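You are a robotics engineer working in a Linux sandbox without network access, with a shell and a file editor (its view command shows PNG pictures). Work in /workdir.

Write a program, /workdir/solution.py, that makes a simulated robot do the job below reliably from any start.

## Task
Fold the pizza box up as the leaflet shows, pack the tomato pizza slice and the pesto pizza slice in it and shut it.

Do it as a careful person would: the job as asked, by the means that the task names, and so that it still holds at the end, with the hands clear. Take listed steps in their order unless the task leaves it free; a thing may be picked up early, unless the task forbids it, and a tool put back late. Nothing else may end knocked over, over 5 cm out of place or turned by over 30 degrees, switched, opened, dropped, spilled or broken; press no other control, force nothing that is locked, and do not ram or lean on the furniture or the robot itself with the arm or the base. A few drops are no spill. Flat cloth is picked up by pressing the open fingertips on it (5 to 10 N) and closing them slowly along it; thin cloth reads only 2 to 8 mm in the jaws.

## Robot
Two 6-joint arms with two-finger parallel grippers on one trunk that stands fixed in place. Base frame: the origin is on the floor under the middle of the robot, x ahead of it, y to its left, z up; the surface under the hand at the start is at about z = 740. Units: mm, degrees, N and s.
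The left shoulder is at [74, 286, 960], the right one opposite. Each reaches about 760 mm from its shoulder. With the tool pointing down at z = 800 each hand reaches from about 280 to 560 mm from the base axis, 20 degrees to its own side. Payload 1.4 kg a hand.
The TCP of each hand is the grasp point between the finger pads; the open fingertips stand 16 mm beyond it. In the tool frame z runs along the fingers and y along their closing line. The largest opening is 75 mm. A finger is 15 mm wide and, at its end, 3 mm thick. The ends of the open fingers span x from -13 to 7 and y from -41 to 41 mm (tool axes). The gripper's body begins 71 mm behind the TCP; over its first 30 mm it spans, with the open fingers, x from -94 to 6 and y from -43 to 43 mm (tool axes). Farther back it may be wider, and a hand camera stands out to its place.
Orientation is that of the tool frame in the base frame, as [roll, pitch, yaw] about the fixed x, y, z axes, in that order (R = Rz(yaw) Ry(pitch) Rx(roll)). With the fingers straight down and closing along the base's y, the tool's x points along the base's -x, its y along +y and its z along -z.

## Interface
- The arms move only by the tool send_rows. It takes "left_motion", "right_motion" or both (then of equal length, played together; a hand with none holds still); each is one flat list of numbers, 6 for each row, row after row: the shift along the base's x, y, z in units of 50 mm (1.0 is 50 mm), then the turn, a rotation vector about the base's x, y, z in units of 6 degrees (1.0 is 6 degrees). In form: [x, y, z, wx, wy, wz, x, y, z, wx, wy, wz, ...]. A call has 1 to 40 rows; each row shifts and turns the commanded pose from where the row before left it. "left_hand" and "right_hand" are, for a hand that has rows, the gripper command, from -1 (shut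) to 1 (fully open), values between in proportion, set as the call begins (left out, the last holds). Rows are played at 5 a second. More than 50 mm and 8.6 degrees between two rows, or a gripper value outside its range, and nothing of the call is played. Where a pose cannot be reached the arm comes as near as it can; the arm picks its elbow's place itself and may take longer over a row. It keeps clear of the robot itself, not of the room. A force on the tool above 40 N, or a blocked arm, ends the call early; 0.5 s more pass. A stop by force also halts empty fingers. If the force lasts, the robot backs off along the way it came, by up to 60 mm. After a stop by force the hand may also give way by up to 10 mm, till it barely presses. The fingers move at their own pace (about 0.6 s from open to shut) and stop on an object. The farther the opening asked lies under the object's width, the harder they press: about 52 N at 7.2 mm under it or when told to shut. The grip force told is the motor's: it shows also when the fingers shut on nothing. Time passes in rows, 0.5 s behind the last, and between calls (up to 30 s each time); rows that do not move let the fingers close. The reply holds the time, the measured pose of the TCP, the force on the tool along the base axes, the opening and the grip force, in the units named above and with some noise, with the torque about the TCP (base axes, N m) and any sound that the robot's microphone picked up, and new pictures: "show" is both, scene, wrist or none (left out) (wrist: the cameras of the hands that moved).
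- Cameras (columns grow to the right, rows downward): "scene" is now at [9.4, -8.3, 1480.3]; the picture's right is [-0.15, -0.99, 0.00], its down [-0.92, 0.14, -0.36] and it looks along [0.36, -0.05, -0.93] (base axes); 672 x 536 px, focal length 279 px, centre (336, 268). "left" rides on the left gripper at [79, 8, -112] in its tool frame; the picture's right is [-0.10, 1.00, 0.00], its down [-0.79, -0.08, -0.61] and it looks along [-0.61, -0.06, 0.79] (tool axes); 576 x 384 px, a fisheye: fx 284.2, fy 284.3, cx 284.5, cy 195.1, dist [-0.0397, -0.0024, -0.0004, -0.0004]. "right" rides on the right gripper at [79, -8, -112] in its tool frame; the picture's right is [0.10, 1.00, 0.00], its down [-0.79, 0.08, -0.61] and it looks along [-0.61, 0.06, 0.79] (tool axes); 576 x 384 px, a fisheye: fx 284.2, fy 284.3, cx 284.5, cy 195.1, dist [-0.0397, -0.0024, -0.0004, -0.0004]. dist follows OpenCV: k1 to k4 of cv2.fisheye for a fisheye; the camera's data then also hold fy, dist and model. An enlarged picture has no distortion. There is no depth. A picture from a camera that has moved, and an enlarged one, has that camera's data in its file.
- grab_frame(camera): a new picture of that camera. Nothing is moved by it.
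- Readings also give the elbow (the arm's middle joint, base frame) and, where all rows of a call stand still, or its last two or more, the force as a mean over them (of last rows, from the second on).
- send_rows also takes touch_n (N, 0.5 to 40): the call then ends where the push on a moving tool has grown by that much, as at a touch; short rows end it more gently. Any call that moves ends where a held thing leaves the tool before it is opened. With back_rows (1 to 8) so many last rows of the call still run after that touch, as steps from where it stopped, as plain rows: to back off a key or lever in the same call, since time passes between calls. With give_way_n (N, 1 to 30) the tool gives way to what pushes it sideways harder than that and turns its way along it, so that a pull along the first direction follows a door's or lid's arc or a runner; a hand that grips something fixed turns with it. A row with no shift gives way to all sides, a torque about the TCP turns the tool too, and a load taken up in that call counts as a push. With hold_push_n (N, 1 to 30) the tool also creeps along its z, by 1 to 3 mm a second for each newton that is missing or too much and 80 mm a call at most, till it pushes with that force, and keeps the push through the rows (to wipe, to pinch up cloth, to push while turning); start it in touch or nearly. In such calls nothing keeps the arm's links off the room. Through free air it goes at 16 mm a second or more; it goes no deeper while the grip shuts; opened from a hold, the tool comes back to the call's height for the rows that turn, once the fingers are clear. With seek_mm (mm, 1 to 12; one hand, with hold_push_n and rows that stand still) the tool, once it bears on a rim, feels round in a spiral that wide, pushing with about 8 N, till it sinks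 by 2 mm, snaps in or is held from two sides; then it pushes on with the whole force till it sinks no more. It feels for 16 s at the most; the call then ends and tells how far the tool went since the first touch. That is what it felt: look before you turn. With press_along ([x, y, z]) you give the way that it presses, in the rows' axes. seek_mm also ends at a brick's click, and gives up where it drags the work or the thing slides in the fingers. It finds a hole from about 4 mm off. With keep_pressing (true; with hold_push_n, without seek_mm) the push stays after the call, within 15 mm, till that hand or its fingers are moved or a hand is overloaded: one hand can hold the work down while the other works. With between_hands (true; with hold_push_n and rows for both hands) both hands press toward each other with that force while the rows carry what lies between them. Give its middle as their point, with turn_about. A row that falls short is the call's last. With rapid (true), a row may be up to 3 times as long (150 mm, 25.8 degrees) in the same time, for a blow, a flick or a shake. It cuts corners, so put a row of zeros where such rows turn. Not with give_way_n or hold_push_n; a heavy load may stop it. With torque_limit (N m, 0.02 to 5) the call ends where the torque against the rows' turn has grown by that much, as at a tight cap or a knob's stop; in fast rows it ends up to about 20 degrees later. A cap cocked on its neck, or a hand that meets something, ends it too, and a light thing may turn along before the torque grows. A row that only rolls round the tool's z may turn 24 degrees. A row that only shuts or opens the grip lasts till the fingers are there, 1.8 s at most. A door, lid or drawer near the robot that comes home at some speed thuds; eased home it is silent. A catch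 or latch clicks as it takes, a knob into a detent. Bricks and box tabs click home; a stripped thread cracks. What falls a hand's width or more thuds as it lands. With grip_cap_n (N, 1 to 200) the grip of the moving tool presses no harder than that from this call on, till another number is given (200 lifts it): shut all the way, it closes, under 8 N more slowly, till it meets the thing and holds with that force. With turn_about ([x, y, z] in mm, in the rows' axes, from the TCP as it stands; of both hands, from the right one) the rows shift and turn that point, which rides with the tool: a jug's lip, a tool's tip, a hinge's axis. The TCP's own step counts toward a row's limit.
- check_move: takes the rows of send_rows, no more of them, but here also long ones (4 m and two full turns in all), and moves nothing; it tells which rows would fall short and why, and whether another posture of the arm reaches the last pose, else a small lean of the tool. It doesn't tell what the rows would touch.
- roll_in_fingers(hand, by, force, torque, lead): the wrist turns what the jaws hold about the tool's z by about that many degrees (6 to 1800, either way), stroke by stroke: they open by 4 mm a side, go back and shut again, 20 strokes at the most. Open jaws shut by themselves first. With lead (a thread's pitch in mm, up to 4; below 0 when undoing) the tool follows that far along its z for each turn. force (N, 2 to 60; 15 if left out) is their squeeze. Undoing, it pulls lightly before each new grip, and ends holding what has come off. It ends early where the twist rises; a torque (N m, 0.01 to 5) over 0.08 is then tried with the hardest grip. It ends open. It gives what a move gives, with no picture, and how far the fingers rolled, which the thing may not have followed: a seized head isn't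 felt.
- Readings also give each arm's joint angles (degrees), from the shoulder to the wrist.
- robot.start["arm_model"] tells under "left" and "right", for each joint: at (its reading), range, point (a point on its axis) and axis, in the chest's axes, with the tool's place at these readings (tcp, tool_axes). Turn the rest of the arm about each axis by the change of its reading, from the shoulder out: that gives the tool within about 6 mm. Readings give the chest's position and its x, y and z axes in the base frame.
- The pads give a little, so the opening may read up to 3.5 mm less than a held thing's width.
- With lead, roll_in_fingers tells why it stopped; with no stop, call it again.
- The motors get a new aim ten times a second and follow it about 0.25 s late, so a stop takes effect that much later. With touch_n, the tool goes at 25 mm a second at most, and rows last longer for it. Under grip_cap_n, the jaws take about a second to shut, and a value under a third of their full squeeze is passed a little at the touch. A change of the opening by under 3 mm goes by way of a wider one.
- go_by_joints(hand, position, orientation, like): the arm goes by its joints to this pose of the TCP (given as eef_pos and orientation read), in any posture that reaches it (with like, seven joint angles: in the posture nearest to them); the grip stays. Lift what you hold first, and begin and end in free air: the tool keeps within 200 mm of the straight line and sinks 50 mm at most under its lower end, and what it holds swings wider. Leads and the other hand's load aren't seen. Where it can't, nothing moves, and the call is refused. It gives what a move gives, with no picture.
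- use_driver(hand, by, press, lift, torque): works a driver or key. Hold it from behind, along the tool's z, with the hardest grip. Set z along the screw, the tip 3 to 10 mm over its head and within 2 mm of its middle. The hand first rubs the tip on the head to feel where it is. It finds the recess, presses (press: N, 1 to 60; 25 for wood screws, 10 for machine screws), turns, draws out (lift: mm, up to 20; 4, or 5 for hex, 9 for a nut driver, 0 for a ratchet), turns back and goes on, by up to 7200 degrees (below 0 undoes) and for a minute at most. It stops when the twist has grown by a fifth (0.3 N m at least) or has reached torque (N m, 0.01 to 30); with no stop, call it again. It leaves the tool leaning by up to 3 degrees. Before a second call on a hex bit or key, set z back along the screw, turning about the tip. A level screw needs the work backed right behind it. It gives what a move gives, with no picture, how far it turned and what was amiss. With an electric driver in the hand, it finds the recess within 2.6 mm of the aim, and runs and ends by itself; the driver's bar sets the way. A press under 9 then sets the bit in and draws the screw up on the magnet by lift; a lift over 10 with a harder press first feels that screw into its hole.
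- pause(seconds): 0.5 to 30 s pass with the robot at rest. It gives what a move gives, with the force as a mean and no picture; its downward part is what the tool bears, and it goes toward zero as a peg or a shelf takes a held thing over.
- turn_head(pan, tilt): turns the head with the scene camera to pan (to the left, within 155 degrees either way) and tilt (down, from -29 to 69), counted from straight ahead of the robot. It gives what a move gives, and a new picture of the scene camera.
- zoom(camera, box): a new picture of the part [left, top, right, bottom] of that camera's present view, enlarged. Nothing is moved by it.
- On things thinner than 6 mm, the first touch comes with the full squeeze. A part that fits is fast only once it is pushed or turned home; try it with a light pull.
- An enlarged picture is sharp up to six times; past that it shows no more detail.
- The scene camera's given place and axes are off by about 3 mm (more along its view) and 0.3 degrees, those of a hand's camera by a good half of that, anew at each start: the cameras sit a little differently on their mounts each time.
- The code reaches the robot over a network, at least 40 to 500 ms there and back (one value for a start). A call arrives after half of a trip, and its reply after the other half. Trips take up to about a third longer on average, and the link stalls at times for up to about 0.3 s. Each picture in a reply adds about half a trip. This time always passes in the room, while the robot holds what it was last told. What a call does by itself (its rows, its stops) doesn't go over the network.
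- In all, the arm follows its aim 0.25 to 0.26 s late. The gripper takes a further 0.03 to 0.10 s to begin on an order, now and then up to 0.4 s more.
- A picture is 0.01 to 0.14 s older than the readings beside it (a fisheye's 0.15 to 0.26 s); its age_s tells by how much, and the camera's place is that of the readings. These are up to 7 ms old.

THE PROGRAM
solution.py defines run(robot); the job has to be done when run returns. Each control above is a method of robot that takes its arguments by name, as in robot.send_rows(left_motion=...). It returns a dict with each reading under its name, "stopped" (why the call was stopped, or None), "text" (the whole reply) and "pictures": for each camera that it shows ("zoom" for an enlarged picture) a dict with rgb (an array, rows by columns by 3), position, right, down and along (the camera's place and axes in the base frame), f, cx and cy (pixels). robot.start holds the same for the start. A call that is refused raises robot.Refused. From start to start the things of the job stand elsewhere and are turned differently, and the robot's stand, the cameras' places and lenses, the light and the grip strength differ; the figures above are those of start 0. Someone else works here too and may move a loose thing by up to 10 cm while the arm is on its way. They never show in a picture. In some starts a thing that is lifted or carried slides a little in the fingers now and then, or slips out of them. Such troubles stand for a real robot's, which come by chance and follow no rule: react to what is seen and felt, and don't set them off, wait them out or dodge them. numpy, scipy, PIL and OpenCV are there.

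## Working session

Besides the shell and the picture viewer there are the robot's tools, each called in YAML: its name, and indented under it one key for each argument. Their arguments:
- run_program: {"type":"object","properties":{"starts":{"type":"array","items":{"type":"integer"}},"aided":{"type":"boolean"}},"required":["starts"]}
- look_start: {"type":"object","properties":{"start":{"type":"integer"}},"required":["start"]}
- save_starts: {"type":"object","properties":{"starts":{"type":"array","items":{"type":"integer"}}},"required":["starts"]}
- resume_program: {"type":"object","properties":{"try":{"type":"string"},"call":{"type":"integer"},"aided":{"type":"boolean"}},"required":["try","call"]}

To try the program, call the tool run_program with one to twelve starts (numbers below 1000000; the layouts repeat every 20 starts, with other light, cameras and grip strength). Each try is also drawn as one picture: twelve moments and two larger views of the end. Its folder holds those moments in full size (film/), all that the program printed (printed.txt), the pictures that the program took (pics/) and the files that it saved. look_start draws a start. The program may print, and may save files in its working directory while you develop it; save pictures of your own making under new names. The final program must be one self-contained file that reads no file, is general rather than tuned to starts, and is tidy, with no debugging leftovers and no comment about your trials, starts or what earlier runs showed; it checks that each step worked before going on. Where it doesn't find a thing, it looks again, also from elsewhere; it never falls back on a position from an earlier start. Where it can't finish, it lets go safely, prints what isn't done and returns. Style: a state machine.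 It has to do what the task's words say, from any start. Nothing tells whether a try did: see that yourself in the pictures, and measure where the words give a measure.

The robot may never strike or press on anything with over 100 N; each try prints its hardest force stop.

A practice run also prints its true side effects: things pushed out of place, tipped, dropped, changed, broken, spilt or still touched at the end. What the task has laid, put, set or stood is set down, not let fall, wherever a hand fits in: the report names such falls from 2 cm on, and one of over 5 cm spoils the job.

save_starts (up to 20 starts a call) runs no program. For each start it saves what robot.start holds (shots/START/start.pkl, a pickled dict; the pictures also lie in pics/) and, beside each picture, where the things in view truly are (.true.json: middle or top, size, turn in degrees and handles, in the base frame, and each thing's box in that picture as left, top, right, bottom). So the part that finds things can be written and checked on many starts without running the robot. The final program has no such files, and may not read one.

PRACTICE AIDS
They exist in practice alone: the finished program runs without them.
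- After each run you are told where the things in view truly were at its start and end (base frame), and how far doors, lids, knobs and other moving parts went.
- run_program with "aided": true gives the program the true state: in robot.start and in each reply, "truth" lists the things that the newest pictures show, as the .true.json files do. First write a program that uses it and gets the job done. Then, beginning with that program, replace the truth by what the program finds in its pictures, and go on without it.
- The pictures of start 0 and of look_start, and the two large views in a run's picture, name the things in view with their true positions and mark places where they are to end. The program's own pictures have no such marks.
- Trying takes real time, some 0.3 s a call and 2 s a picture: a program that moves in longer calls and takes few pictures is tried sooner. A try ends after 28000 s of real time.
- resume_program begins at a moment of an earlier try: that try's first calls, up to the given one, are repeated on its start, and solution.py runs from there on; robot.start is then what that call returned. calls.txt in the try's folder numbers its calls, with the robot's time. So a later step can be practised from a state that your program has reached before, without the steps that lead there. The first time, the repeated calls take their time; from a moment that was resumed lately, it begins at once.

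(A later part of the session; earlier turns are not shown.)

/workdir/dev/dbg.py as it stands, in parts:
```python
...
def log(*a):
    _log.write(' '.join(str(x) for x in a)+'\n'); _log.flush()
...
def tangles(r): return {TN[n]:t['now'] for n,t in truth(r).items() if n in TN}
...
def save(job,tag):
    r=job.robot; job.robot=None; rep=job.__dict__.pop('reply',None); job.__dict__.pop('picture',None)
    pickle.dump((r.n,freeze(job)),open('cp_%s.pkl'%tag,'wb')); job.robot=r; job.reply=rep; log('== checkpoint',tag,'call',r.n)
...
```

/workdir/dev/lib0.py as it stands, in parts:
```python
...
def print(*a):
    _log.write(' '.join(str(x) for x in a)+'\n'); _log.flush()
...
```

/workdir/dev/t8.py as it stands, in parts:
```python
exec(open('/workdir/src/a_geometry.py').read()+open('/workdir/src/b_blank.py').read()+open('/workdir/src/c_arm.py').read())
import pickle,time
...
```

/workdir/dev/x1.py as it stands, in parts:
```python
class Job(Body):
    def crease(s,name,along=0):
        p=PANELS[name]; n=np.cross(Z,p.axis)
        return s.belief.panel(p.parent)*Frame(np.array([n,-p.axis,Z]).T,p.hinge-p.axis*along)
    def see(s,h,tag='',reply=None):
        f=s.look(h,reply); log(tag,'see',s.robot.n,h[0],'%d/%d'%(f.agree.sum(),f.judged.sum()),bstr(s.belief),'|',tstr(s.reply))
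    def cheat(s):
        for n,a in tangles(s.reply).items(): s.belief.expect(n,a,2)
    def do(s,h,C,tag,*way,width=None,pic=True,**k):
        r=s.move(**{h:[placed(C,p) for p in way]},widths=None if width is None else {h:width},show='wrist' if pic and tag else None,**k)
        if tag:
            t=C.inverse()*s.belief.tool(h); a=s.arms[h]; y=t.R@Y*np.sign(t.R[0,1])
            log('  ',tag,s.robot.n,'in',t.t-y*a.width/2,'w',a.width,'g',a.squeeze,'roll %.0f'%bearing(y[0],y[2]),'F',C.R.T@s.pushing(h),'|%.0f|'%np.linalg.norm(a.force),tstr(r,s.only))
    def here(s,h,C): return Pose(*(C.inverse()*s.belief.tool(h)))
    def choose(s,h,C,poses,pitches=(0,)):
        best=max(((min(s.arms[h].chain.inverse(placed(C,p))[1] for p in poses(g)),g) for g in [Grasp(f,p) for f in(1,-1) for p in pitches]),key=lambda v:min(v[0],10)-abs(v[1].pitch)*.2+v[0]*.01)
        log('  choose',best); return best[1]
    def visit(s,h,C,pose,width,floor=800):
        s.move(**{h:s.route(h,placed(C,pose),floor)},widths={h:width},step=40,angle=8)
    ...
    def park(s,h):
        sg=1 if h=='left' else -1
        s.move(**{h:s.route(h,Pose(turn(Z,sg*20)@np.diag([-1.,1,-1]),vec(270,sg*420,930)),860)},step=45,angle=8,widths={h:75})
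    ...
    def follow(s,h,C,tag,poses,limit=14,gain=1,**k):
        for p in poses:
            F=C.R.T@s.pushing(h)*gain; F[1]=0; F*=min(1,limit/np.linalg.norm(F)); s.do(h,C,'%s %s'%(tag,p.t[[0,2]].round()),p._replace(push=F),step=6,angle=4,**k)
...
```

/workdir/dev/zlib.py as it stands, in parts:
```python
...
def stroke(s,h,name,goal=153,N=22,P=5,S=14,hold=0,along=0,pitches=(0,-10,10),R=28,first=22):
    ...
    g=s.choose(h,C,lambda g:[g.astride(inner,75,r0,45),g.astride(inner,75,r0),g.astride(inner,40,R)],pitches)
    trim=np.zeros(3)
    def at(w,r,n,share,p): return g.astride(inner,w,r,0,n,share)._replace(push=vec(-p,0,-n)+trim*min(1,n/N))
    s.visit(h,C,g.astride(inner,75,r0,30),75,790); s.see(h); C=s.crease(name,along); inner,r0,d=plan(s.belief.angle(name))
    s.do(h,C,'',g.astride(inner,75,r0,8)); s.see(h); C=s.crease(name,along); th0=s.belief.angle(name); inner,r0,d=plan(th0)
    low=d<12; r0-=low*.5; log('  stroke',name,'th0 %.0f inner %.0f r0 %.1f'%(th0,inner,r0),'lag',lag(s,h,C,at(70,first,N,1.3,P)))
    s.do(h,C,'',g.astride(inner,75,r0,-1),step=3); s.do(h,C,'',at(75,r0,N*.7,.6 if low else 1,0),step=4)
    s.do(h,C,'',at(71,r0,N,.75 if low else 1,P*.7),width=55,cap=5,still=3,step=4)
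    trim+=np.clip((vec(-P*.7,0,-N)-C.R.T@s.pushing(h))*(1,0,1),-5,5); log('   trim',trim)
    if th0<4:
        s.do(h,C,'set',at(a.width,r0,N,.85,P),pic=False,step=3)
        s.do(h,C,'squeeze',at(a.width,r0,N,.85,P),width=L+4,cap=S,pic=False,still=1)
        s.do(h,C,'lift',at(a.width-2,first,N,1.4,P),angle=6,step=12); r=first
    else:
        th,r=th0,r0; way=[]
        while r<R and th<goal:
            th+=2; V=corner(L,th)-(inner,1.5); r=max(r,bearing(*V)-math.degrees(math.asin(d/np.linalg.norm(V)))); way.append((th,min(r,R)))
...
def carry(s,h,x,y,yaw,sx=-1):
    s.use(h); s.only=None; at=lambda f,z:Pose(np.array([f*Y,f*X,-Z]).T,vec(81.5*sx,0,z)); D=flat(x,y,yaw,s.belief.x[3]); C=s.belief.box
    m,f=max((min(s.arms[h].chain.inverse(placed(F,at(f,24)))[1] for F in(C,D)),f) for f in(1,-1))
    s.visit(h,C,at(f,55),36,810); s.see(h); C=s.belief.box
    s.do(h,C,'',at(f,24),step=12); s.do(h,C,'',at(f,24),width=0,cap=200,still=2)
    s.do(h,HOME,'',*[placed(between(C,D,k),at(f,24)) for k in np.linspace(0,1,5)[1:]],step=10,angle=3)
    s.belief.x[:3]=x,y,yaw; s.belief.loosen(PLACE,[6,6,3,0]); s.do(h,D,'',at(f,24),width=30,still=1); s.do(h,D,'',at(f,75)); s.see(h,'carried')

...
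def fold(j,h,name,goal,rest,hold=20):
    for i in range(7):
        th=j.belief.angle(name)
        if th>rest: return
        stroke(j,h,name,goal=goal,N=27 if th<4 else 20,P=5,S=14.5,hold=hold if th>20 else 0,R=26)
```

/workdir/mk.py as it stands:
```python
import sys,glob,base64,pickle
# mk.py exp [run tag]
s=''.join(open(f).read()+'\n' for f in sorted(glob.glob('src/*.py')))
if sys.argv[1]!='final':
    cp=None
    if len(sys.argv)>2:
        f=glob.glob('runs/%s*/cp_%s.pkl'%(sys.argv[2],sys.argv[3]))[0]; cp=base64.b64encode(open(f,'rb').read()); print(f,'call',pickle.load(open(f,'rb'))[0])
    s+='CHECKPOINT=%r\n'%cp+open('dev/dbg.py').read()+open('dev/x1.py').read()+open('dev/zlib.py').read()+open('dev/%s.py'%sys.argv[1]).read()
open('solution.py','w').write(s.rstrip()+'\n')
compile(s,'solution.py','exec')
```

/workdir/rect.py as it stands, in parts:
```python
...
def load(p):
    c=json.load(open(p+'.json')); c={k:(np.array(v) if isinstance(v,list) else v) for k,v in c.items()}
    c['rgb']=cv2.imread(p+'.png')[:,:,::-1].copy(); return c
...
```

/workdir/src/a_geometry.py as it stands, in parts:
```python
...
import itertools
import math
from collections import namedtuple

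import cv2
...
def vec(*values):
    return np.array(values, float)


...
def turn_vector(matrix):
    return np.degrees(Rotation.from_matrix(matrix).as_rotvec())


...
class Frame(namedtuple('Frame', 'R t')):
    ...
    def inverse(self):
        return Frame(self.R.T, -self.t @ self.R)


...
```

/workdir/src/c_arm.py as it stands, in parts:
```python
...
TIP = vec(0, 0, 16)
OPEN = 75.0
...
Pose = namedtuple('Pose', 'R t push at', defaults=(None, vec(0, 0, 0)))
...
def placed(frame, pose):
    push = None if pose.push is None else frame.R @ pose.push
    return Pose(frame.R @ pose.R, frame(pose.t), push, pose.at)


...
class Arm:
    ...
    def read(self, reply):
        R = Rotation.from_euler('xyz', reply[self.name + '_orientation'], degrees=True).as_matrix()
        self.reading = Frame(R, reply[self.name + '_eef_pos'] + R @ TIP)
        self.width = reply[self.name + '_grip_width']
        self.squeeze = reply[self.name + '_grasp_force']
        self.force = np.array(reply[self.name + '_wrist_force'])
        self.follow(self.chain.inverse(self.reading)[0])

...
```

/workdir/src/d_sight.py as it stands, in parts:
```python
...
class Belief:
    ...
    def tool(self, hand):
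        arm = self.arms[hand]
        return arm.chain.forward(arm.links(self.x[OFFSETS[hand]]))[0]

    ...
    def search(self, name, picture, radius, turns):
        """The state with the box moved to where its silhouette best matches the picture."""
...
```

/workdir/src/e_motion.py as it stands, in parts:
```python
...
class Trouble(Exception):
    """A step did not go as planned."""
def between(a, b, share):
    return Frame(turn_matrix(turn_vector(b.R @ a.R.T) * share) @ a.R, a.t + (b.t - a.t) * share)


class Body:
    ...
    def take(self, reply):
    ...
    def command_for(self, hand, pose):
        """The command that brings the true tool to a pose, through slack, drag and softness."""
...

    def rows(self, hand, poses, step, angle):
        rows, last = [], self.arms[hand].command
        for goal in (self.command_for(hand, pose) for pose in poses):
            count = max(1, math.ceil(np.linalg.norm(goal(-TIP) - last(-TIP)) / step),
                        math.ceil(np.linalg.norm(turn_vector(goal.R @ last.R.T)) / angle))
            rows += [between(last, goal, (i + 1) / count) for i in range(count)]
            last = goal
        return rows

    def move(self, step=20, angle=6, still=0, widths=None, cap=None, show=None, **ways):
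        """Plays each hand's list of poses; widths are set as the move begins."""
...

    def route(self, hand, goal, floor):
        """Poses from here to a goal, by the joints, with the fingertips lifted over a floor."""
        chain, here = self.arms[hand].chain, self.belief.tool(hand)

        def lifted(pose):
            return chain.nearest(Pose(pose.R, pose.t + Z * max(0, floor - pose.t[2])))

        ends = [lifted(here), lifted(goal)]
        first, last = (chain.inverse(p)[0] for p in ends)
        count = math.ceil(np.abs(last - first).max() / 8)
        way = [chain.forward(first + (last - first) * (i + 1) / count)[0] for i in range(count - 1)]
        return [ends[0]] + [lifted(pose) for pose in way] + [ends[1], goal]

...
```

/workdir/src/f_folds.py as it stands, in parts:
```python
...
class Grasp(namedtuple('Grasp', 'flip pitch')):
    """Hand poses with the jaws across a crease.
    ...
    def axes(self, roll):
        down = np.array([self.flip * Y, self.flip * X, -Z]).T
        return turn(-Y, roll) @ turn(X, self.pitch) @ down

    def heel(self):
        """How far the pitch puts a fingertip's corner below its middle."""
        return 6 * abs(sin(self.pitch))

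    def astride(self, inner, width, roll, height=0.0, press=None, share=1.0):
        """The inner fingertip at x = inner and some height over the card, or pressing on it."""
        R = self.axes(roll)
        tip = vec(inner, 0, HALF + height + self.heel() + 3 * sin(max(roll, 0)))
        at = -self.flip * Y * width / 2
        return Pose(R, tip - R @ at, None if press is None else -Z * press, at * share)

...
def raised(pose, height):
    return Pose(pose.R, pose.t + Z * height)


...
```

```bash
cd /workdir; sh L | sed 's/[fb]e[+-]=8[0-9] //g; s/side[+-]=[89][0-9] //g' | cut -c1-170 | grep -v '^ see\|choose\|trim\| set '
```

```text
=== runs/049_start6
   down 265 in [-28.7   2.4  -1.8] w 36.1 g 0.2 roll -1 F [ 0.8 -0.1 -6.1] |6| T(347,101,0,-5,0) front=87 inner=39 top=92
   squeeze 266 in [-24.8   1.9  -1.6] w 29.2 g 30.8 roll -1 F [ 0.7 -0.  -5.2] |6| T(347,101,0,-5,0) front=88 inner=90 top=52
   squeeze 267 in [-7.6 -0.3 -1.4] w 8.6 g 25.9 roll 0 F [-0.2 -0.2 -6.3] |5| T(347,101,0,-5,0) front=90 fe+=90 fe-=90 inner=111 top=69
   open 268 in [-22.4   2.1   0.7] w 29.8 g 0.8 roll -0 F [ 0.4 -0.1 -1.9] |2| T(347,101,0,-5,0) front=85 inner=78 top=67
   clear 269 in [-26.7   4.4  34.5] w 31.3 g 10.7 roll -0 F [ 2.7  0.1 10.8] |11| T(347,102,14,-5,9) front=81 inner=85 top=52
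after see 271 r 79/106 B(345,101,-5.7) back=3 front=74 inner=90 lid=-6 top=49 | T(340,95,29,-5,9) back=3 front=82 inner=90 lid=3 top=49
== checkpoint locked call 271
== checkpoint end call 271
```

```bash
cd /workdir; cat > dev/z5.py <<'E'
def main(j):
    h='right'; j.only=['inner','top','front']; C=j.crease('front'); g=Grasp(-1,0); a=j.arms[h]
    P=lambda x,z,w,n:Pose(g.axes(0),vec(x+w/2,0,z+g.heel()),-Z*n)
    j.do(h,C,'half',P(-20,17,22,4),width=22,cap=200,still=1,step=4)
    j.do(h,C,'down',P(-20,7,22,4),step=3)
    j.do(h,C,'squeeze',P(-8,7,10,1),width=0,cap=25,still=4,step=3)
    j.do(h,C,'ease',P(-8,7,10,1),cap=7,still=3)
    j.do(h,C,'push',P(-8,1.5,10,12),step=2,still=1)
    j.do(h,C,'test',P(-10,4,16,1),width=18,cap=200,still=1)
    T=tangles(j.reply)
    if T['top']+T['inner']<170: return
    j.do(h,C,'open',j.here(h,C),width=30); j.do(h,C,'clear',raised(j.here(h,C),60)); p=j.belief.tool('left'); j.move(left=[raised(p,4),raised(p,70)],step=12); j.cheat(); j.see(h,'after')
    save(j,'locked')
    j.park('right')
    fold(j,'left','wing-',153,86); save(j,'w1'); fold(j,'left','wing+',153,86); save(j,'w2'); fold(j,'left','flap',110,50,0)
E
python3 mk.py z5 048 over; cat > S <<'E'
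sh L $1 | sed 's/[fb]e[+-]=8[0-9] //g; s/[fb]e[+-]=9[01] //g; s/side[+-]=[89][0-9] //g' | cut -c1-170 | grep -v '^ see\|choose\|trim\| set '
E
```

```text
runs/048_start6/cp_over.pkl call 264
```

resume_program:
  try: "048_start6"
  call: 264
  aided: true

```text
start 6: the program ran to its end; ended at 902 s after 6 calls; force stops 0; side effects: pizza is still touched; pizza front is still touched; pizza inner is still touched; picture: runs/050_start6/film.png
truly, at the start (base frame, mm): pizza box middle [356.0, 120.0, 741.0], turned 1.0 degrees; tomato pizza slice middle [458.0, -245.0, 763.0], turned -113.0 degrees; pizza box inside top [356.0, 122.0, 743.0], turned 1.0 degrees; pesto pizza slice middle [547.0, -290.0, 763.0], turned -120.0 degrees; pizza box lid flap middle [352.0, 421.0, 741.0], turned to 0.0 degrees (shut 90.0, open 0.0); pizza box lid middle [353.0, 326.0, 741.0], turned to 0.0 degrees (shut 90.0, open 0.0); pizza box right lid wing middle [444.0, 330.0, 741.0], turned to 0.0 degrees (shut 90.0, open 0.0); pizza box left lid wing middle [262.0, 327.0, 741.0], turned to 0.0 degrees (shut 90.0, open 0.0); slim beaker middle [400.0, -790.0, 796.0], turned -90.0 degrees; pizza box back wall middle [354.0, 226.0, 741.0], turned to -0.0 degrees (shut 90.0, open 0.0); pizza box right back ear middle [454.0, 226.0, 741.0], turned to 0.0 degrees (shut 90.0, open 0.0); beaker ring middle [256.0, -839.0, 748.0], turned -82.0 degrees; pizza box left back ear middle [255.0, 223.0, 741.0], turned to 0.0 degrees (shut 90.0, open 0.0); spacer tube middle [430.0, -900.0, 790.0], turned -90.0 degrees; leaflet middle [656.0, 231.0, 873.0], turned -80.0 degrees; serving board middle [502.0, -267.0, 746.0], turned -116.0 degrees
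truly, at the end (base frame, mm): pizza box middle [347.0, 101.0, 741.0], turned -5.0 degrees; tomato pizza slice middle [458.0, -245.0, 763.0], turned -113.0 degrees; pizza box inside top [347.0, 103.0, 743.0], turned -5.0 degrees; pesto pizza slice middle [547.0, -290.0, 763.0], turned -120.0 degrees; pizza box wall top middle [339.0, 18.0, 778.0], turned to 96.0 degrees (shut 90.0, open 0.0); pizza box inner wall middle [340.0, 29.0, 761.0], turned to 59.4 degrees (shut 90.0, open 0.0); pizza box front wall middle [339.0, 14.0, 760.0], turned to 89.0 degrees (shut 90.0, open 0.0); pizza box back wall middle [356.0, 206.0, 741.0], turned to 0.2 degrees (shut 90.0, open 0.0); pizza box left front ear middle [281.0, 23.0, 760.0], turned to 89.4 degrees (shut 90.0, open 0.0); pizza box left back ear middle [294.0, 190.0, 760.0], turned to 88.5 degrees (shut 90.0, open 0.0); pizza box right back ear middle [414.0, 179.0, 760.0], turned to 89.2 degrees (shut 90.0, open 0.0); pizza box left side middle [266.0, 108.0, 760.0], turned to 89.9 degrees (shut 90.0, open 0.0); pizza box right side middle [428.0, 93.0, 760.0], turned to 89.8 degrees (shut 90.0, open 0.0); pizza box lid middle [366.0, 305.0, 742.0], turned to -0.2 degrees (shut 90.0, open 0.0); pizza box left lid wing middle [275.0, 316.0, 742.0], turned to 0.0 degrees (shut 90.0, open 0.0); pizza box right lid wing middle [456.0, 300.0, 742.0], turned to 0.1 degrees (shut 90.0, open 0.0)
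truly, parts that move: pizza box lid flap turns from 90 (shut) to 0 (open) degrees: 0 at the start, 0 to 0 on the way, 0 at the end; pizza box lid turns from 90 (shut) to 0 (open) degrees: 0 at the start, -0.2 to 0 on the way, -0.2 at the end; pizza box right lid wing turns from 90 (shut) to 0 (open) degrees: 0 at the start, 0 to 0.1 on the way, 0.1 at the end; pizza box left lid wing turns from 90 (shut) to 0 (open) degrees: 0 at the start, 0 to 0 on the way, 0 at the end; pizza box back wall turns from 90 (shut) to 0 (open) degrees: -0 at the start, -0 to 0.2 on the way, 0.2 at the end; pizza box right back ear turns from 90 (shut) to 0 (open) degrees: 0 at the start, 0 to 89.2 on the way, 89.2 at the end; pizza box left back ear turns from 90 (shut) to 0 (open) degrees: 0 at the start, 0 to 88.5 on the way, 88.5 at the end; pizza box wall top turns from 90 (shut) to 0 (open) degrees: 90.5 at the start, 90.5 to 97.8 on the way, 96 at the end
```

```bash
cd /workdir; sh S
```

```text
=== runs/050_start6
   half 265 in [-19.1  -0.5  15.7] w 23.1 g 5.9 roll -0 F [ 0.4  0.1 -3.7] |4| T(347,101,0,-5,0) front=90 inner=45 top=98
   down 266 in [-18.7  -0.5  14.8] w 23.0 g 4.4 roll 0 F [-0.7  0.3 -7.8] |7| T(347,101,0,-5,0) front=90 inner=46 top=98
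   squeeze 267 in [-15.2  -1.8  14.9] w 17.8 g 26.1 roll -0 F [-0.6  0.3 -5.8] |5| T(347,101,0,-5,0) front=90 inner=58 top=96
   ease 268 in [-15.7  -1.7  15.4] w 18.3 g 8.0 roll -0 F [-0.6  0.3 -5.5] |4| T(347,101,0,-5,0) front=90 inner=58 top=97
   push 269 in [-14.6  -2.1  12.6] w 17.9 g 7.6 roll -0 F [ -0.9   0.3 -17.2] |17| T(347,101,0,-5,0) front=89 inner=58 top=97
   test 270 in [-17.2  -0.1  11.5] w 19.4 g 6.3 roll -1 F [-0.2 -0.  -4.7] |4| T(347,101,0,-5,0) front=89 inner=59 top=96
== checkpoint end call 270
```

```bash
cd /workdir; python3 - <<'E'
s=open('dev/z5.py').read()
a=s.index("    j.do(h,C,'half'"); b=s.index("    j.do(h,C,'test'")
s=s[:a]+"""    j.do(h,C,'half',P(-26,15,28,5),width=28,cap=200,still=1,step=4)
    j.do(h,C,'down',P(-26,1.5,28,8),step=3)
    j.do(h,C,'up',P(-26,4,28,0),step=3)
    j.do(h,C,'squeeze',P(-8,4,10,1),width=0,cap=200,still=4,step=3)
    j.do(h,C,'ease',P(-8,4,10,1),cap=6,still=3)
    j.do(h,C,'push',P(-8,1.5,10,12),step=2,still=1)
"""+s[b:]
open('dev/z5.py','w').write(s)
E
python3 mk.py z5 048 over
```

```text
runs/048_start6/cp_over.pkl call 264
```

resume_program:
  try: "048_start6"
  call: 264
  aided: true

```text
start 6: the program ran to its end; ended at 891 s after 2 calls; force stops 0; side effects: pizza front is still touched; pizza inner is still touched; picture: runs/051_start6/film.png
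truly, at the start (base frame, mm): pizza box middle [356.0, 120.0, 741.0], turned 1.0 degrees; tomato pizza slice middle [458.0, -245.0, 763.0], turned -113.0 degrees; pizza box inside top [356.0, 122.0, 743.0], turned 1.0 degrees; pesto pizza slice middle [547.0, -290.0, 763.0], turned -120.0 degrees; pizza box lid flap middle [352.0, 421.0, 741.0], turned to 0.0 degrees (shut 90.0, open 0.0); pizza box lid middle [353.0, 326.0, 741.0], turned to 0.0 degrees (shut 90.0, open 0.0); pizza box right lid wing middle [444.0, 330.0, 741.0], turned to 0.0 degrees (shut 90.0, open 0.0); pizza box left lid wing middle [262.0, 327.0, 741.0], turned to 0.0 degrees (shut 90.0, open 0.0); slim beaker middle [400.0, -790.0, 796.0], turned -90.0 degrees; pizza box back wall middle [354.0, 226.0, 741.0], turned to -0.0 degrees (shut 90.0, open 0.0); pizza box right back ear middle [454.0, 226.0, 741.0], turned to 0.0 degrees (shut 90.0, open 0.0); beaker ring middle [256.0, -839.0, 748.0], turned -82.0 degrees; pizza box left back ear middle [255.0, 223.0, 741.0], turned to 0.0 degrees (shut 90.0, open 0.0); spacer tube middle [430.0, -900.0, 790.0], turned -90.0 degrees; leaflet middle [656.0, 231.0, 873.0], turned -80.0 degrees; serving board middle [502.0, -267.0, 746.0], turned -116.0 degrees
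truly, at the end (base frame, mm): pizza box middle [346.0, 101.0, 742.0], turned -5.0 degrees; tomato pizza slice middle [458.0, -245.0, 763.0], turned -113.0 degrees; pizza box inside top [347.0, 103.0, 743.0], turned -5.0 degrees; pesto pizza slice middle [547.0, -290.0, 763.0], turned -120.0 degrees; pizza box inner wall middle [340.0, 31.0, 763.0], turned to 49.3 degrees (shut 90.0, open 0.0); pizza box front wall middle [338.0, 14.0, 761.0], turned to 89.0 degrees (shut 90.0, open 0.0); pizza box wall top middle [339.0, 18.0, 779.0], turned to 97.3 degrees (shut 90.0, open 0.0); pizza box left front ear middle [280.0, 23.0, 761.0], turned to 89.4 degrees (shut 90.0, open 0.0); pizza box back wall middle [356.0, 206.0, 742.0], turned to 0.2 degrees (shut 90.0, open 0.0); pizza box left back ear middle [294.0, 190.0, 760.0], turned to 88.5 degrees (shut 90.0, open 0.0); pizza box right back ear middle [414.0, 179.0, 760.0], turned to 89.2 degrees (shut 90.0, open 0.0); pizza box left side middle [265.0, 108.0, 761.0], turned to 90.0 degrees (shut 90.0, open 0.0); pizza box right side middle [428.0, 93.0, 761.0], turned to 90.0 degrees (shut 90.0, open 0.0); pizza box lid middle [365.0, 305.0, 741.0], turned to 0.0 degrees (shut 90.0, open 0.0); pizza box left lid wing middle [275.0, 316.0, 742.0], turned to 0.0 degrees (shut 90.0, open 0.0); pizza box right lid wing middle [456.0, 300.0, 742.0], turned to 0.1 degrees (shut 90.0, open 0.0)
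truly, parts that move: pizza box lid flap turns from 90 (shut) to 0 (open) degrees: 0 at the start, 0 to 0 on the way, 0 at the end; pizza box lid turns from 90 (shut) to 0 (open) degrees: 0 at the start, -0.2 to 0 on the way, 0 at the end; pizza box right lid wing turns from 90 (shut) to 0 (open) degrees: 0 at the start, 0 to 0.1 on the way, 0.1 at the end; pizza box left lid wing turns from 90 (shut) to 0 (open) degrees: 0 at the start, 0 to 0 on the way, 0 at the end; pizza box back wall turns from 90 (shut) to 0 (open) degrees: -0 at the start, -0 to 0.2 on the way, 0.2 at the end; pizza box right back ear turns from 90 (shut) to 0 (open) degrees: 0 at the start, 0 to 89.2 on the way, 89.2 at the end; pizza box left back ear turns from 90 (shut) to 0 (open) degrees: 0 at the start, 0 to 88.5 on the way, 88.5 at the end; pizza box wall top turns from 90 (shut) to 0 (open) degrees: 90.5 at the start, 90.5 to 97.3 on the way, 97.3 at the end
```

```bash
cd /workdir; sh S
```

```text
=== runs/051_start6
   half 265 in [-24.3   0.5  17.2] w 28.6 g 2.9 roll -1 F [ 0.3  0.2 -4.9] |5| T(347,101,0,-5,0) front=89 inner=41 top=95
  NOTE 266 stopped in row 7 (right hand): the held thing left the tool; the commanded pose is now the measured one
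TROUBLE the arm stopped: stopped in row 7 (right hand): the held thing left the tool; the commanded pose is now the measured one 266
== checkpoint fail call 266
```

```bash
cd /workdir; python3 - <<'E'
s=open('src/e_motion.py').read()
a=s.index("    def rows(self"); b=s.index("    def route(")
s=s[:a]+'''    def rows(self, hand, commands, step, angle):
        rows, last = [], self.arms[hand].command
        for goal in commands:
            count = max(1, math.ceil(np.linalg.norm(goal(-TIP) - last(-TIP)) / step),
                        math.ceil(np.linalg.norm(turn_vector(goal.R @ last.R.T)) / angle))
            rows += [between(last, goal, (i + 1) / count) for i in range(count)]
            last = goal
        return rows or [last]

    def send(self, plans, count, options):
        for hand, plan in plans.items():
            arm, rows = self.arms[hand], []
            for i in range(count):
                goal = plan[min(i, len(plan) - 1)]
                rows += [*(goal(-TIP) - arm.command(-TIP)) / 50, *turn_vector(goal.R @ arm.command.R.T) / 6]
                arm.command = goal
                if i < len(plan) - 1:
                    arm.follow(arm.chain.inverse(goal)[0])
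            options[hand + '_motion'] = [float(v) for v in rows]
        reply = self.take(self.robot.send_rows(**options))
        if reply['stopped']:
            for hand in plans:
                self.arms[hand].command = self.arms[hand].reading
        return reply

    def move(self, step=20, angle=6, still=0, widths=None, cap=None, show=None, **ways):
        """Plays each hand's list of poses; widths are set as the move begins."""
        plans = {hand: [self.command_for(hand, pose) for pose in poses] for hand, poses in ways.items()}
        options = {hand + '_hand': max(-1.0, min(1.0, float(2 * width / OPEN - 1)))
                   for hand, width in (widths or {}).items()}
        if cap:
            options['grip_cap_n'] = cap
        while True:
            plans = {hand: self.rows(hand, plan, step + 0.01, angle + 0.01) for hand, plan in plans.items()}
            count = max(map(len, plans.values())) + still
            reply = self.send(plans, min(count, 40), dict(options, show=show) if show and count <= 40 else options)
            played, options = min(count, 40), {}
            if reply['stopped']:
                if 'left the tool' not in reply['stopped']:
                    raise Trouble('the arm stopped: %s' % reply['stopped'])
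                played = int(re.search(r'\\d+', reply['stopped']).group()) - 1
            elif 'out of reach' in reply['text']:
                raise Trouble('the arm fell short of a pose')
            elif played == count:
                return reply
            plans = {hand: plan[played:] or plan[-1:] for hand, plan in plans.items()}

'''+s[b:]
open('src/e_motion.py','w').write(s)
s=open('src/a_geometry.py').read().replace("import math\n","import math\nimport re\n"); open('src/a_geometry.py','w').write(s)
E
python3 mk.py z5 048 over
```

```text
runs/048_start6/cp_over.pkl call 264
```

resume_program:
  try: "048_start6"
  call: 264
  aided: true

```text
start 6: the program ran to its end; ended at 1035 s after 64 calls; force stops 0; side effects: pizza lid is still touched; pizza left dust is still touched; picture: runs/052_start6/film.png
truly, at the start (base frame, mm): pizza box middle [356.0, 120.0, 741.0], turned 1.0 degrees; tomato pizza slice middle [458.0, -245.0, 763.0], turned -113.0 degrees; pizza box inside top [356.0, 122.0, 743.0], turned 1.0 degrees; pesto pizza slice middle [547.0, -290.0, 763.0], turned -120.0 degrees; pizza box lid flap middle [352.0, 421.0, 741.0], turned to 0.0 degrees (shut 90.0, open 0.0); pizza box lid middle [353.0, 326.0, 741.0], turned to 0.0 degrees (shut 90.0, open 0.0); pizza box right lid wing middle [444.0, 330.0, 741.0], turned to 0.0 degrees (shut 90.0, open 0.0); pizza box left lid wing middle [262.0, 327.0, 741.0], turned to 0.0 degrees (shut 90.0, open 0.0); slim beaker middle [400.0, -790.0, 796.0], turned -90.0 degrees; pizza box back wall middle [354.0, 226.0, 741.0], turned to -0.0 degrees (shut 90.0, open 0.0); pizza box right back ear middle [454.0, 226.0, 741.0], turned to 0.0 degrees (shut 90.0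, open 0.0); beaker ring middle [256.0, -839.0, 748.0], turned -82.0 degrees; pizza box left back ear middle [255.0, 223.0, 741.0], turned to 0.0 degrees (shut 90.0, open 0.0); spacer tube middle [430.0, -900.0, 790.0], turned -90.0 degrees; leaflet middle [656.0, 231.0, 873.0], turned -80.0 degrees; serving board middle [502.0, -267.0, 746.0], turned -116.0 degrees
truly, at the end (base frame, mm): pizza box middle [513.0, 71.0, 742.0], turned -10.0 degrees; tomato pizza slice middle [458.0, -245.0, 763.0], turned -113.0 degrees; pizza box inside top [513.0, 73.0, 743.0], turned -10.0 degrees; pesto pizza slice middle [547.0, -290.0, 763.0], turned -120.0 degrees; pizza box left lid wing middle [461.0, 292.0, 742.0], turned to 0.5 degrees (shut 90.0, open 0.0); pizza box lid middle [550.0, 273.0, 741.0], turned to 0.1 degrees (shut 90.0, open 0.0); pizza box left back ear middle [469.0, 165.0, 760.0], turned to 88.2 degrees (shut 90.0, open 0.0); pizza box back wall middle [532.0, 175.0, 741.0], turned to -0.1 degrees (shut 90.0, open 0.0); pizza box lid flap middle [567.0, 367.0, 742.0], turned to 0.5 degrees (shut 90.0, open 0.0); pizza box right lid wing middle [640.0, 260.0, 742.0], turned to 0.6 degrees (shut 90.0, open 0.0); pizza box right back ear middle [587.0, 143.0, 760.0], turned to 88.9 degrees (shut 90.0, open 0.0); pizza box left side middle [433.0, 86.0, 760.0], turned to 89.2 degrees (shut 90.0, open 0.0); pizza box right side middle [593.0, 57.0, 760.0], turned to 89.6 degrees (shut 90.0, open 0.0); pizza box wall top middle [498.0, -11.0, 779.0], turned to 78.3 degrees (shut 90.0, open 0.0); pizza box front wall middle [497.0, -14.0, 760.0], turned to 89.3 degrees (shut 90.0, open 0.0); leaflet middle [768.0, 217.0, 873.0], turned -101.0 degrees
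truly, parts that move: pizza box lid flap turns from 90 (shut) to 0 (open) degrees: 0 at the start, 0 to 0.5 on the way, 0.5 at the end; pizza box lid turns from 90 (shut) to 0 (open) degrees: 0 at the start, -0.2 to 0.1 on the way, 0.1 at the end; pizza box right lid wing turns from 90 (shut) to 0 (open) degrees: 0 at the start, 0 to 0.6 on the way, 0.6 at the end; pizza box left lid wing turns from 90 (shut) to 0 (open) degrees: 0 at the start, -0.2 to 0.5 on the way, 0.5 at the end; pizza box back wall turns from 90 (shut) to 0 (open) degrees: -0 at the start, -0.1 to 0.2 on the way, -0.1 at the end; pizza box right back ear turns from 90 (shut) to 0 (open) degrees: 0 at the start, 0 to 89.2 on the way, 88.9 at the end; pizza box left back ear turns from 90 (shut) to 0 (open) degrees: 0 at the start, 0 to 88.5 on the way, 88.2 at the end; pizza box wall top turns from 90 (shut) to 0 (open) degrees: 90.5 at the start, 70.1 to 97.5 on the way, 78.3 at the end
```

```bash
cd /workdir; sh S
```

```text
=== runs/052_start6
   half 265 in [-24.3   0.5  17.2] w 28.6 g 2.9 roll -1 F [ 0.3  0.2 -4.9] |5| T(347,101,0,-5,0) front=89 inner=41 top=95
  NOTE 266 stopped in row 6 (right hand): the held thing left the tool; the commanded pose is now the measured one
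   down 267 in [-20.4   0.2  -1.9] w 28.6 g 2.2 roll 1 F [-0.3  0.1 -7.5] |9| T(346,98,0,-5,0) front=89 inner=50 top=98
   up 268 in [-22.3   1.1   0.6] w 28.6 g 2.9 roll 1 F [-0.   0.   1.3] |1| T(346,99,1,-5,0) front=89 inner=50 top=97
   squeeze 269 in [-8.6 -2.1  1. ] w 8.2 g 54.9 roll 0 F [-0.2 -0.1 -0.6] |2| T(347,103,1,-5,0) front=90 inner=110 top=70
   ease 270 in [-8.7 -2.5  0.8] w 9.2 g 9.7 roll 0 F [ 0.  -0.1  0.1] |1| T(346,102,1,-5,0) front=90 inner=110 top=70
   push 271 in [-6.3 -1.3 -2.2] w 9.2 g 9.8 roll 1 F [  0.   -0.1 -10.6] |11| T(346,102,0,-5,0) front=90 inner=106 top=74
   test 272 in [-8.2 -3.  -0.1] w 18.2 g 0.1 roll 1 F [-0.4 -0.  -0.1] |2| T(346,101,0,-5,0) front=89 inner=103 top=76
   open 273 in [-13.8  -2.7   0.2] w 30.1 g 0.0 roll 1 F [-0.1 -0.5 -2.9] |4| T(346,101,0,-5,0) front=89 inner=102 top=76
   clear 274 in [-12.9  -3.9  59. ] w 30.1 g 0.1 roll 2 F [0.1 0.1 1.9] |3| T(346,101,0,-5,0) front=89 inner=102 top=76
after see 276 r 174/231 B(345,101,-5.9) front=89 inner=102 top=76 | T(346,101,0,-5,0) front=89 inner=102 top=76
== checkpoint locked call 276
  stroke wing- th0 -1 inner -40 r0 -3.0 lag [  0.1   4.2   0.6 -16.9   3.3   3.7]
   squeeze 286 in [-53.2  -9.   17.2] w 34.6 g 0.1 roll -13 F [-0.1 -0.8 -8.7] |1| T(346,101,0,-5,0) 
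   lift 287 in [-132.6  -13.5    3.1] w 33.1 g 2.0 roll -4 F [-1.  -0.9 -5.4] |14| T(369,97,1,-8,0) 
REST see 291 l 129/147 B(357,97,-9.8) front=89 inner=101 top=77 | T(367,97,1,-8,0) inner=101 top=77
  stroke wing- th0 0 inner -40 r0 -3.0 lag [  0.2   4.8   0.9 -17.    3.1   3.7]
   squeeze 300 in [-59.4  -7.9  14.6] w 40.2 g 0.0 roll -14 F [ 1.4 -0.8 -4.9] |1| T(378,92,1,-12,0) 
   lift 301 in [-118.    -9.7    2. ] w 33.2 g 3.0 roll -1 F [-2.8 -0.7 -6.9] |15| T(406,85,1,-14,0) 
REST see 305 l 105/139 B(377,89,-15.5) back=-2 front=89 inner=100 top=78 | T(401,83,1,-12,0) inner=100 top=78
  stroke wing- th0 -0 inner -40 r0 -3.0 lag [  0.4   5.7   1.3 -17.    2.6   3.7]
   squeeze 314 in [-8.7 13.4  4.2] w 33.2 g 2.1 roll -4 F [-3.4 -2.5 -9.9] |18| T(405,84,1,-12,0) 
   lift 315 in [-123.6   -4.5    2. ] w 33.0 g 0.0 roll -2 F [-1.5 -2.  -7.7] |22| T(509,70,1,-15,0) 
REST see 319 l 127/132 B(505,68,-12.1) front=89 inner=100 top=78 | T(512,71,1,-11,0) inner=100 top=78
  stroke wing- th0 0 inner -40 r0 -3.0 lag [  0.2   7.8   2.6 -16.8   3.7   3.7]
   squeeze 328 in [-9.3 13.6  0.2] w 43.6 g 7.0 roll -3 F [ -2.6  -2.4 -12.6] |24| T(513,71,1,-10,0) 
TROUBLE a pose of the left hand is out of reach 328
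== checkpoint fail call 328
```

```bash
cd /workdir; sh L | sed -n '13,24p' | cut -c1-150; grep -il click runs/05*/calls.txt runs/05*/printed.txt; tail -n 3 runs/052*/calls.txt | cut -c1-300; python3 - <<'E'
import pickle,numpy as np
s=pickle.load(open('shots/6/start.pkl','rb')); print(np.array(s['arm_model']['left']['range']))
E
```

```text
== checkpoint locked call 276
  choose (np.float64(30.731479958400456), Grasp(flip=1, pitch=0))
 see 279 l 134/134 B(345,101,-5.9) be+=89 be-=88 front=89 fe+=88 fe-=90 inner=102 side+=90 side-=90 top=76 | T(346,101,0,-5,0) be+=89 be-=88 fe-=90 in
 see 281 l 133/133 B(346,101,-5.9) be+=89 be-=88 front=89 fe+=88 fe-=90 inner=102 side+=91 side-=90 top=76 | T(346,101,0,-5,0) be+=89 be-=88 fe-=90 in
  stroke wing- th0 -1 inner -40 r0 -3.0 lag [  0.1   4.2   0.6 -16.9   3.3   3.7]
   trim [-3.6  0.  -5. ]
   set 285 in [-62.   -8.7  19.1] w 55.5 g 0.1 roll -13 F [-0.3 -0.8 -9.1] |0| T(346,101,0,-5,0) 
   squeeze 286 in [-53.2  -9.   17.2] w 34.6 g 0.1 roll -13 F [-0.1 -0.8 -8.7] |1| T(346,101,0,-5,0) 
   lift 287 in [-132.6  -13.5    3.1] w 33.1 g 2.0 roll -4 F [-1.  -0.9 -5.4] |14| T(369,97,1,-8,0) 
REST see 291 l 129/147 B(357,97,-9.8) be+=89 be-=88 front=89 fe+=88 fe-=90 inner=101 side+=90 side-=89 top=77 | T(367,97,1,-8,0) be+=89 be-=88 fe-=90 
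  choose (np.float64(26.920774995782324), Grasp(flip=1, pitch=0))
 see 293 l 134/135 B(360,95,-9.3) be+=89 be-=88 front=89 fe+=88 fe-=90 inner=101 side+=90 side-=89 top=77 | T(367,97,1,-8,0) be+=89 be-=88 fe-=90 inne
326 1029.1 s send_rows
327 1033.5 s send_rows
328 1034.7 s send_rows
[[-148.  173.]
 [ -88.  118.]
 [   0.    0.]
 [   2.  175.]
 [ -88.   88.]
 [   2.  178.]
 [-118.  118.]]
```

```bash
cd /workdir; cat > dev/z6.py <<'E'
def check(j,h,goal):
    a=j.arms[h]; r=j.robot.check_move(**{h+'_motion':[float(v) for v in [*(goal(-TIP)-a.command(-TIP))/50,*turn_vector(goal.R@a.command.R.T)/6]]})
    return r['text']
def main(j):
    h='left'; j.park('right'); C=j.crease('wing-'); j.only=['wing']
    for f in (1,-1):
      g=Grasp(f,0)
      if f==1: j.visit(h,C,g.astride(-40,75,-3,30),75,790)
      for n,p in((0,0),(19,0),(27,3.5),(32,7)):
        c=j.command_for(h,placed(C,g.astride(-40,71,-3,0,n,.8)._replace(push=vec(-p,0,-n)))); log(f,n,p,c.t,c.R[:,2].round(2).tolist(),check(j,h,c)[:230].replace('\n',' / '))
    j.do(h,C,'',g._replace(flip=1).astride(-40,75,-3,60))
    C=j.crease('front'); j.only=['top','inner','front']; g=j.choose(h,C,lambda g:[g.astride(-5,0,0,38)]); j.visit(h,C,g.astride(-5,0,0,60),0,810); j.see(h); C=j.crease('front')
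    j.do(h,C,'touch',g.astride(-5,0,0,38),step=3); j.do(h,C,'press',g.astride(-5,0,0,37,20),step=3); log(j.reply['text'][-300:]); j.take(j.robot.pause(seconds=10)); j.do(h,C,'up',g.astride(-5,0,0,60),step=5)
    carry(j,'left',375,80,0); save(j,'placed')
    fold(j,'left','wing-',153,86); save(j,'w1'); fold(j,'left','wing+',153,86); save(j,'w2'); fold(j,'left','flap',110,50,0)
E
python3 - <<'E'
s=open('/workdir/dev/zlib.py').read()
s=s.replace("    trim+=np.clip(","    if np.linalg.norm(a.force)<N*.5: log(s.reply['text']); raise Trouble('no press')\n    trim+=np.clip(")
open('/workdir/dev/zlib.py','w').write(s)
E
python3 mk.py z6 052 locked
```

```text
runs/052_start6/cp_locked.pkl call 276
```

resume_program:
  try: "052_start6"
  call: 276
  aided: true

```text
start 6: the program ran to its end; ended at 986 s after 32 calls; force stops 0; side effects: none; picture: runs/053_start6/film.png
truly, at the start (base frame, mm): pizza box middle [356.0, 120.0, 741.0], turned 1.0 degrees; tomato pizza slice middle [458.0, -245.0, 763.0], turned -113.0 degrees; pizza box inside top [356.0, 122.0, 743.0], turned 1.0 degrees; pesto pizza slice middle [547.0, -290.0, 763.0], turned -120.0 degrees; pizza box lid flap middle [352.0, 421.0, 741.0], turned to 0.0 degrees (shut 90.0, open 0.0); pizza box lid middle [353.0, 326.0, 741.0], turned to 0.0 degrees (shut 90.0, open 0.0); pizza box right lid wing middle [444.0, 330.0, 741.0], turned to 0.0 degrees (shut 90.0, open 0.0); pizza box left lid wing middle [262.0, 327.0, 741.0], turned to 0.0 degrees (shut 90.0, open 0.0); slim beaker middle [400.0, -790.0, 796.0], turned -90.0 degrees; pizza box back wall middle [354.0, 226.0, 741.0], turned to -0.0 degrees (shut 90.0, open 0.0); pizza box right back ear middle [454.0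, 226.0, 741.0], turned to 0.0 degrees (shut 90.0, open 0.0); beaker ring middle [256.0, -839.0, 748.0], turned -82.0 degrees; pizza box left back ear middle [255.0, 223.0, 741.0], turned to 0.0 degrees (shut 90.0, open 0.0); spacer tube middle [430.0, -900.0, 790.0], turned -90.0 degrees; leaflet middle [656.0, 231.0, 873.0], turned -80.0 degrees; serving board middle [502.0, -267.0, 746.0], turned -116.0 degrees
truly, at the end (base frame, mm): pizza box middle [346.0, 103.0, 742.0], turned -5.0 degrees; tomato pizza slice middle [458.0, -245.0, 763.0], turned -113.0 degrees; pizza box inside top [346.0, 105.0, 743.0], turned -5.0 degrees; pesto pizza slice middle [547.0, -290.0, 763.0], turned -120.0 degrees; pizza box left lid wing middle [275.0, 319.0, 742.0], turned to 0.0 degrees (shut 90.0, open 0.0); pizza box lid middle [365.0, 308.0, 741.0], turned to 0.0 degrees (shut 90.0, open 0.0); pizza box left back ear middle [294.0, 193.0, 760.0], turned to 88.3 degrees (shut 90.0, open 0.0); pizza box back wall middle [356.0, 208.0, 742.0], turned to -0.0 degrees (shut 90.0, open 0.0); pizza box lid flap middle [374.0, 403.0, 742.0], turned to 0.0 degrees (shut 90.0, open 0.0); pizza box right lid wing middle [456.0, 302.0, 742.0], turned to 0.1 degrees (shut 90.0, open 0.0); pizza box right back ear middle [414.0, 181.0, 760.0], turned to 89.0 degrees (shut 90.0, open 0.0); pizza box left side middle [265.0, 111.0, 760.0], turned to 89.3 degrees (shut 90.0, open 0.0); pizza box right side middle [427.0, 96.0, 760.0], turned to 89.8 degrees (shut 90.0, open 0.0); pizza box inner wall middle [338.0, 24.0, 762.0], turned to 100.7 degrees (shut 90.0, open 0.0); pizza box wall top middle [338.0, 20.0, 779.0], turned to 77.9 degrees (shut 90.0, open 0.0); pizza box front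 wall middle [338.0, 17.0, 760.0], turned to 89.3 degrees (shut 90.0, open 0.0)
truly, parts that move: pizza box lid flap turns from 90 (shut) to 0 (open) degrees: 0 at the start, 0 to 0 on the way, 0 at the end; pizza box lid turns from 90 (shut) to 0 (open) degrees: 0 at the start, -0.2 to 0 on the way, 0 at the end; pizza box right lid wing turns from 90 (shut) to 0 (open) degrees: 0 at the start, 0 to 0.1 on the way, 0.1 at the end; pizza box left lid wing turns from 90 (shut) to 0 (open) degrees: 0 at the start, 0 to 0 on the way, 0 at the end; pizza box back wall turns from 90 (shut) to 0 (open) degrees: -0 at the start, -0 to 0.2 on the way, -0 at the end; pizza box right back ear turns from 90 (shut) to 0 (open) degrees: 0 at the start, 0 to 89.2 on the way, 89 at the end; pizza box left back ear turns from 90 (shut) to 0 (open) degrees: 0 at the start, 0 to 88.5 on the way, 88.3 at the end; pizza box wall top turns from 90 (shut) to 0 (open) degrees: 90.5 at the start, 70.1 to 97.5 on the way, 77.9 at the end
```

```bash
cd /workdir; sed -i 's/cut -c1-170/cut -c1-${2:-170}/' S; sh S 1 260
```

```text
=== runs/053_start6
1 0 0 [290.9 315.1 741.7] [0.04, -0.02, -1.0] every row is in reach
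1 19 0 [248.6 324.7 724.7] [-0.11, 0.06, -0.99] every row is in reach
1 27 3.5 [263.8 332.9 719.6] [-0.06, 0.09, -0.99] every row is in reach
1 32 7 [286.  339.7 718.3] [0.02, 0.12, -0.99] every row is in reach
-1 0 0 [293.3 316.3 740.4] [0.04, -0.01, -1.0] left hand would fall short: row 1 (row 1: joint 6 at its end (1 is at the shoulder); short by 23.0 mm and 139.0 degrees; another posture of the arm reaches the last pose)
-1 19 0 [240.7 308.1 723.8] [-0.14, -0.07, -0.99] left hand would fall short: row 1 (row 1: joint 6 at its end (1 is at the shoulder); short by 50.0 mm and 141.0 degrees; another posture of the arm reaches the last pose)
-1 27 3.5 [254.  300.1 719.3] [-0.1, -0.1, -0.99] left hand would fall short: row 1 (row 1: joint 6 at its end (1 is at the shoulder); short by 48.0 mm and 140.0 degrees; another posture of the arm reaches the last pose)
-1 32 7 [275.9 293.4 718.1] [-0.03, -0.13, -0.99] left hand would fall short: row 1 (row 1: joint 6 at its end (1 is at the shoulder); short by 45.0 mm and 138.0 degrees; another posture of the arm reaches the last pose)
   touch 290 in [18.8  4.9 69.9] w 0.0 g 41.1 roll 8 F [ -1.1  -0.5 -15.8] |0| T(346,101,0,-5,0) front=89 inner=102 top=76
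   press 291 in [ 4.1  2.8 29.3] w 0.0 g 40.5 roll 4 F [ -2.7  -0.3 -16.2] |1| T(346,102,1,-5,0) front=89 inner=102 top=77
p_force: 0.1
right_joint angles: [-27.6, 3.4, 0.0, 108.5, 67.1, 91.3, -9.9]
right_elbow: [92.5, -318.1, 1224.4]
left joints allow a turn about the tool's z of: [160.0, -80.0]
chest position: [0.3, 0.1, 960.1]
chest axes: [[1.0, 0.0, 0.0], [0.0, 1.0, 0.0], [0.0, 0.0, 1.0]]
head pan, tilt: [7.2, 56.8]
   up 293 in [18.3 11.  92.3] w 0.0 g 40.6 roll 8 F [ -1.4  -0.  -14.6] |1| T(346,103,1,-5,0) front=89 inner=101 top=78
carried see 301 l 103/104 B(344,102,-5.7) front=89 inner=102 top=76 | T(346,103,1,-5,0) front=89 inner=101 top=78
== checkpoint placed call 301
  stroke wing- th0 -0 inner -40 r0 -3.0 lag [  0.1   4.2   0.6 -16.9   3.3   3.7]
time_s: 986.0
left_eef_pos: [274.5, 311.1, 768.0]
left_orientation: [-175.2, 5.8, -96.4]
left_wrist_force: [-0.6, -0.3, 0.3]
left_mean force: [-0.38, 0.15, 0.45]
left_moment: [-0.04, 0.06, 0.0]
left_grip_width: 55.7
left_grasp_force: 0.1
left_joint angles: [-10.9, 8.7, 0.0, 151.5, 13.5, 94.1, 72.2]
left_elbow: [120.5, 309.8, 1220.0]
right_eef_pos: [272.6, -423.8, 947.4]
right_orientation: [-178.6, 0.8, 162.3]
right_wrist_force: [-0.3, -0.1, 0.0]
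right_mean force: [0.25, -0.15, 0.24]
right_moment: [-0.02, 0.03, 0.0]
right_grip_width: 74.7
right_grasp_force: 0.1
right_joint angles: [-27.6, 3.3, 0.0, 108.6, 67.1, 91.3, -9.9]
right_elbow: [92.5, -318.1, 1224.4]
left joints allow a turn about the tool's z of: [210.0, -40.0]
chest position: [0.3, 0.1, 960.1]
chest axes: [[1.0, 0.0, 0.0], [0.0, 1.0, 0.0], [0.0, 0.0, 1.0]]
head pan, tilt: [7.2, 56.8]
TROUBLE no press 308
== checkpoint fail call 308
```

```bash
cd /workdir; python3 - <<'E'
s=open('src/e_motion.py').read()
s=s.replace("""        reply = self.take(self.robot.send_rows(**options))
        if reply['stopped']:
            for hand in plans:
                self.arms[hand].command = self.arms[hand].reading
        return reply
""","""        return self.take(self.robot.send_rows(**options))
""")
s=s.replace("""            if reply['stopped']:
                if 'left""","""            if reply['stopped']:
                for hand, arm in self.arms.items():
                    plans.setdefault(hand, [arm.command])
                    arm.command = arm.reading
                if 'left""")
open('src/e_motion.py','w').write(s)
s=open('dev/z6.py').read()
a=s.index("    h='left'; j.park"); b=s.index("    C=j.crease('front')")
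s=s[:a]+"    h='left'; j.arms[h].command=j.arms[h].reading; j.park('right')\n"+s[b:]
s=s.replace(" log(j.reply['text'][-300:]);","").replace("carry(j,'left',375,80,0); ","")
open('dev/z6.py','w').write(s)
E
python3 mk.py z6 052 locked
```

```text
runs/052_start6/cp_locked.pkl call 276
```

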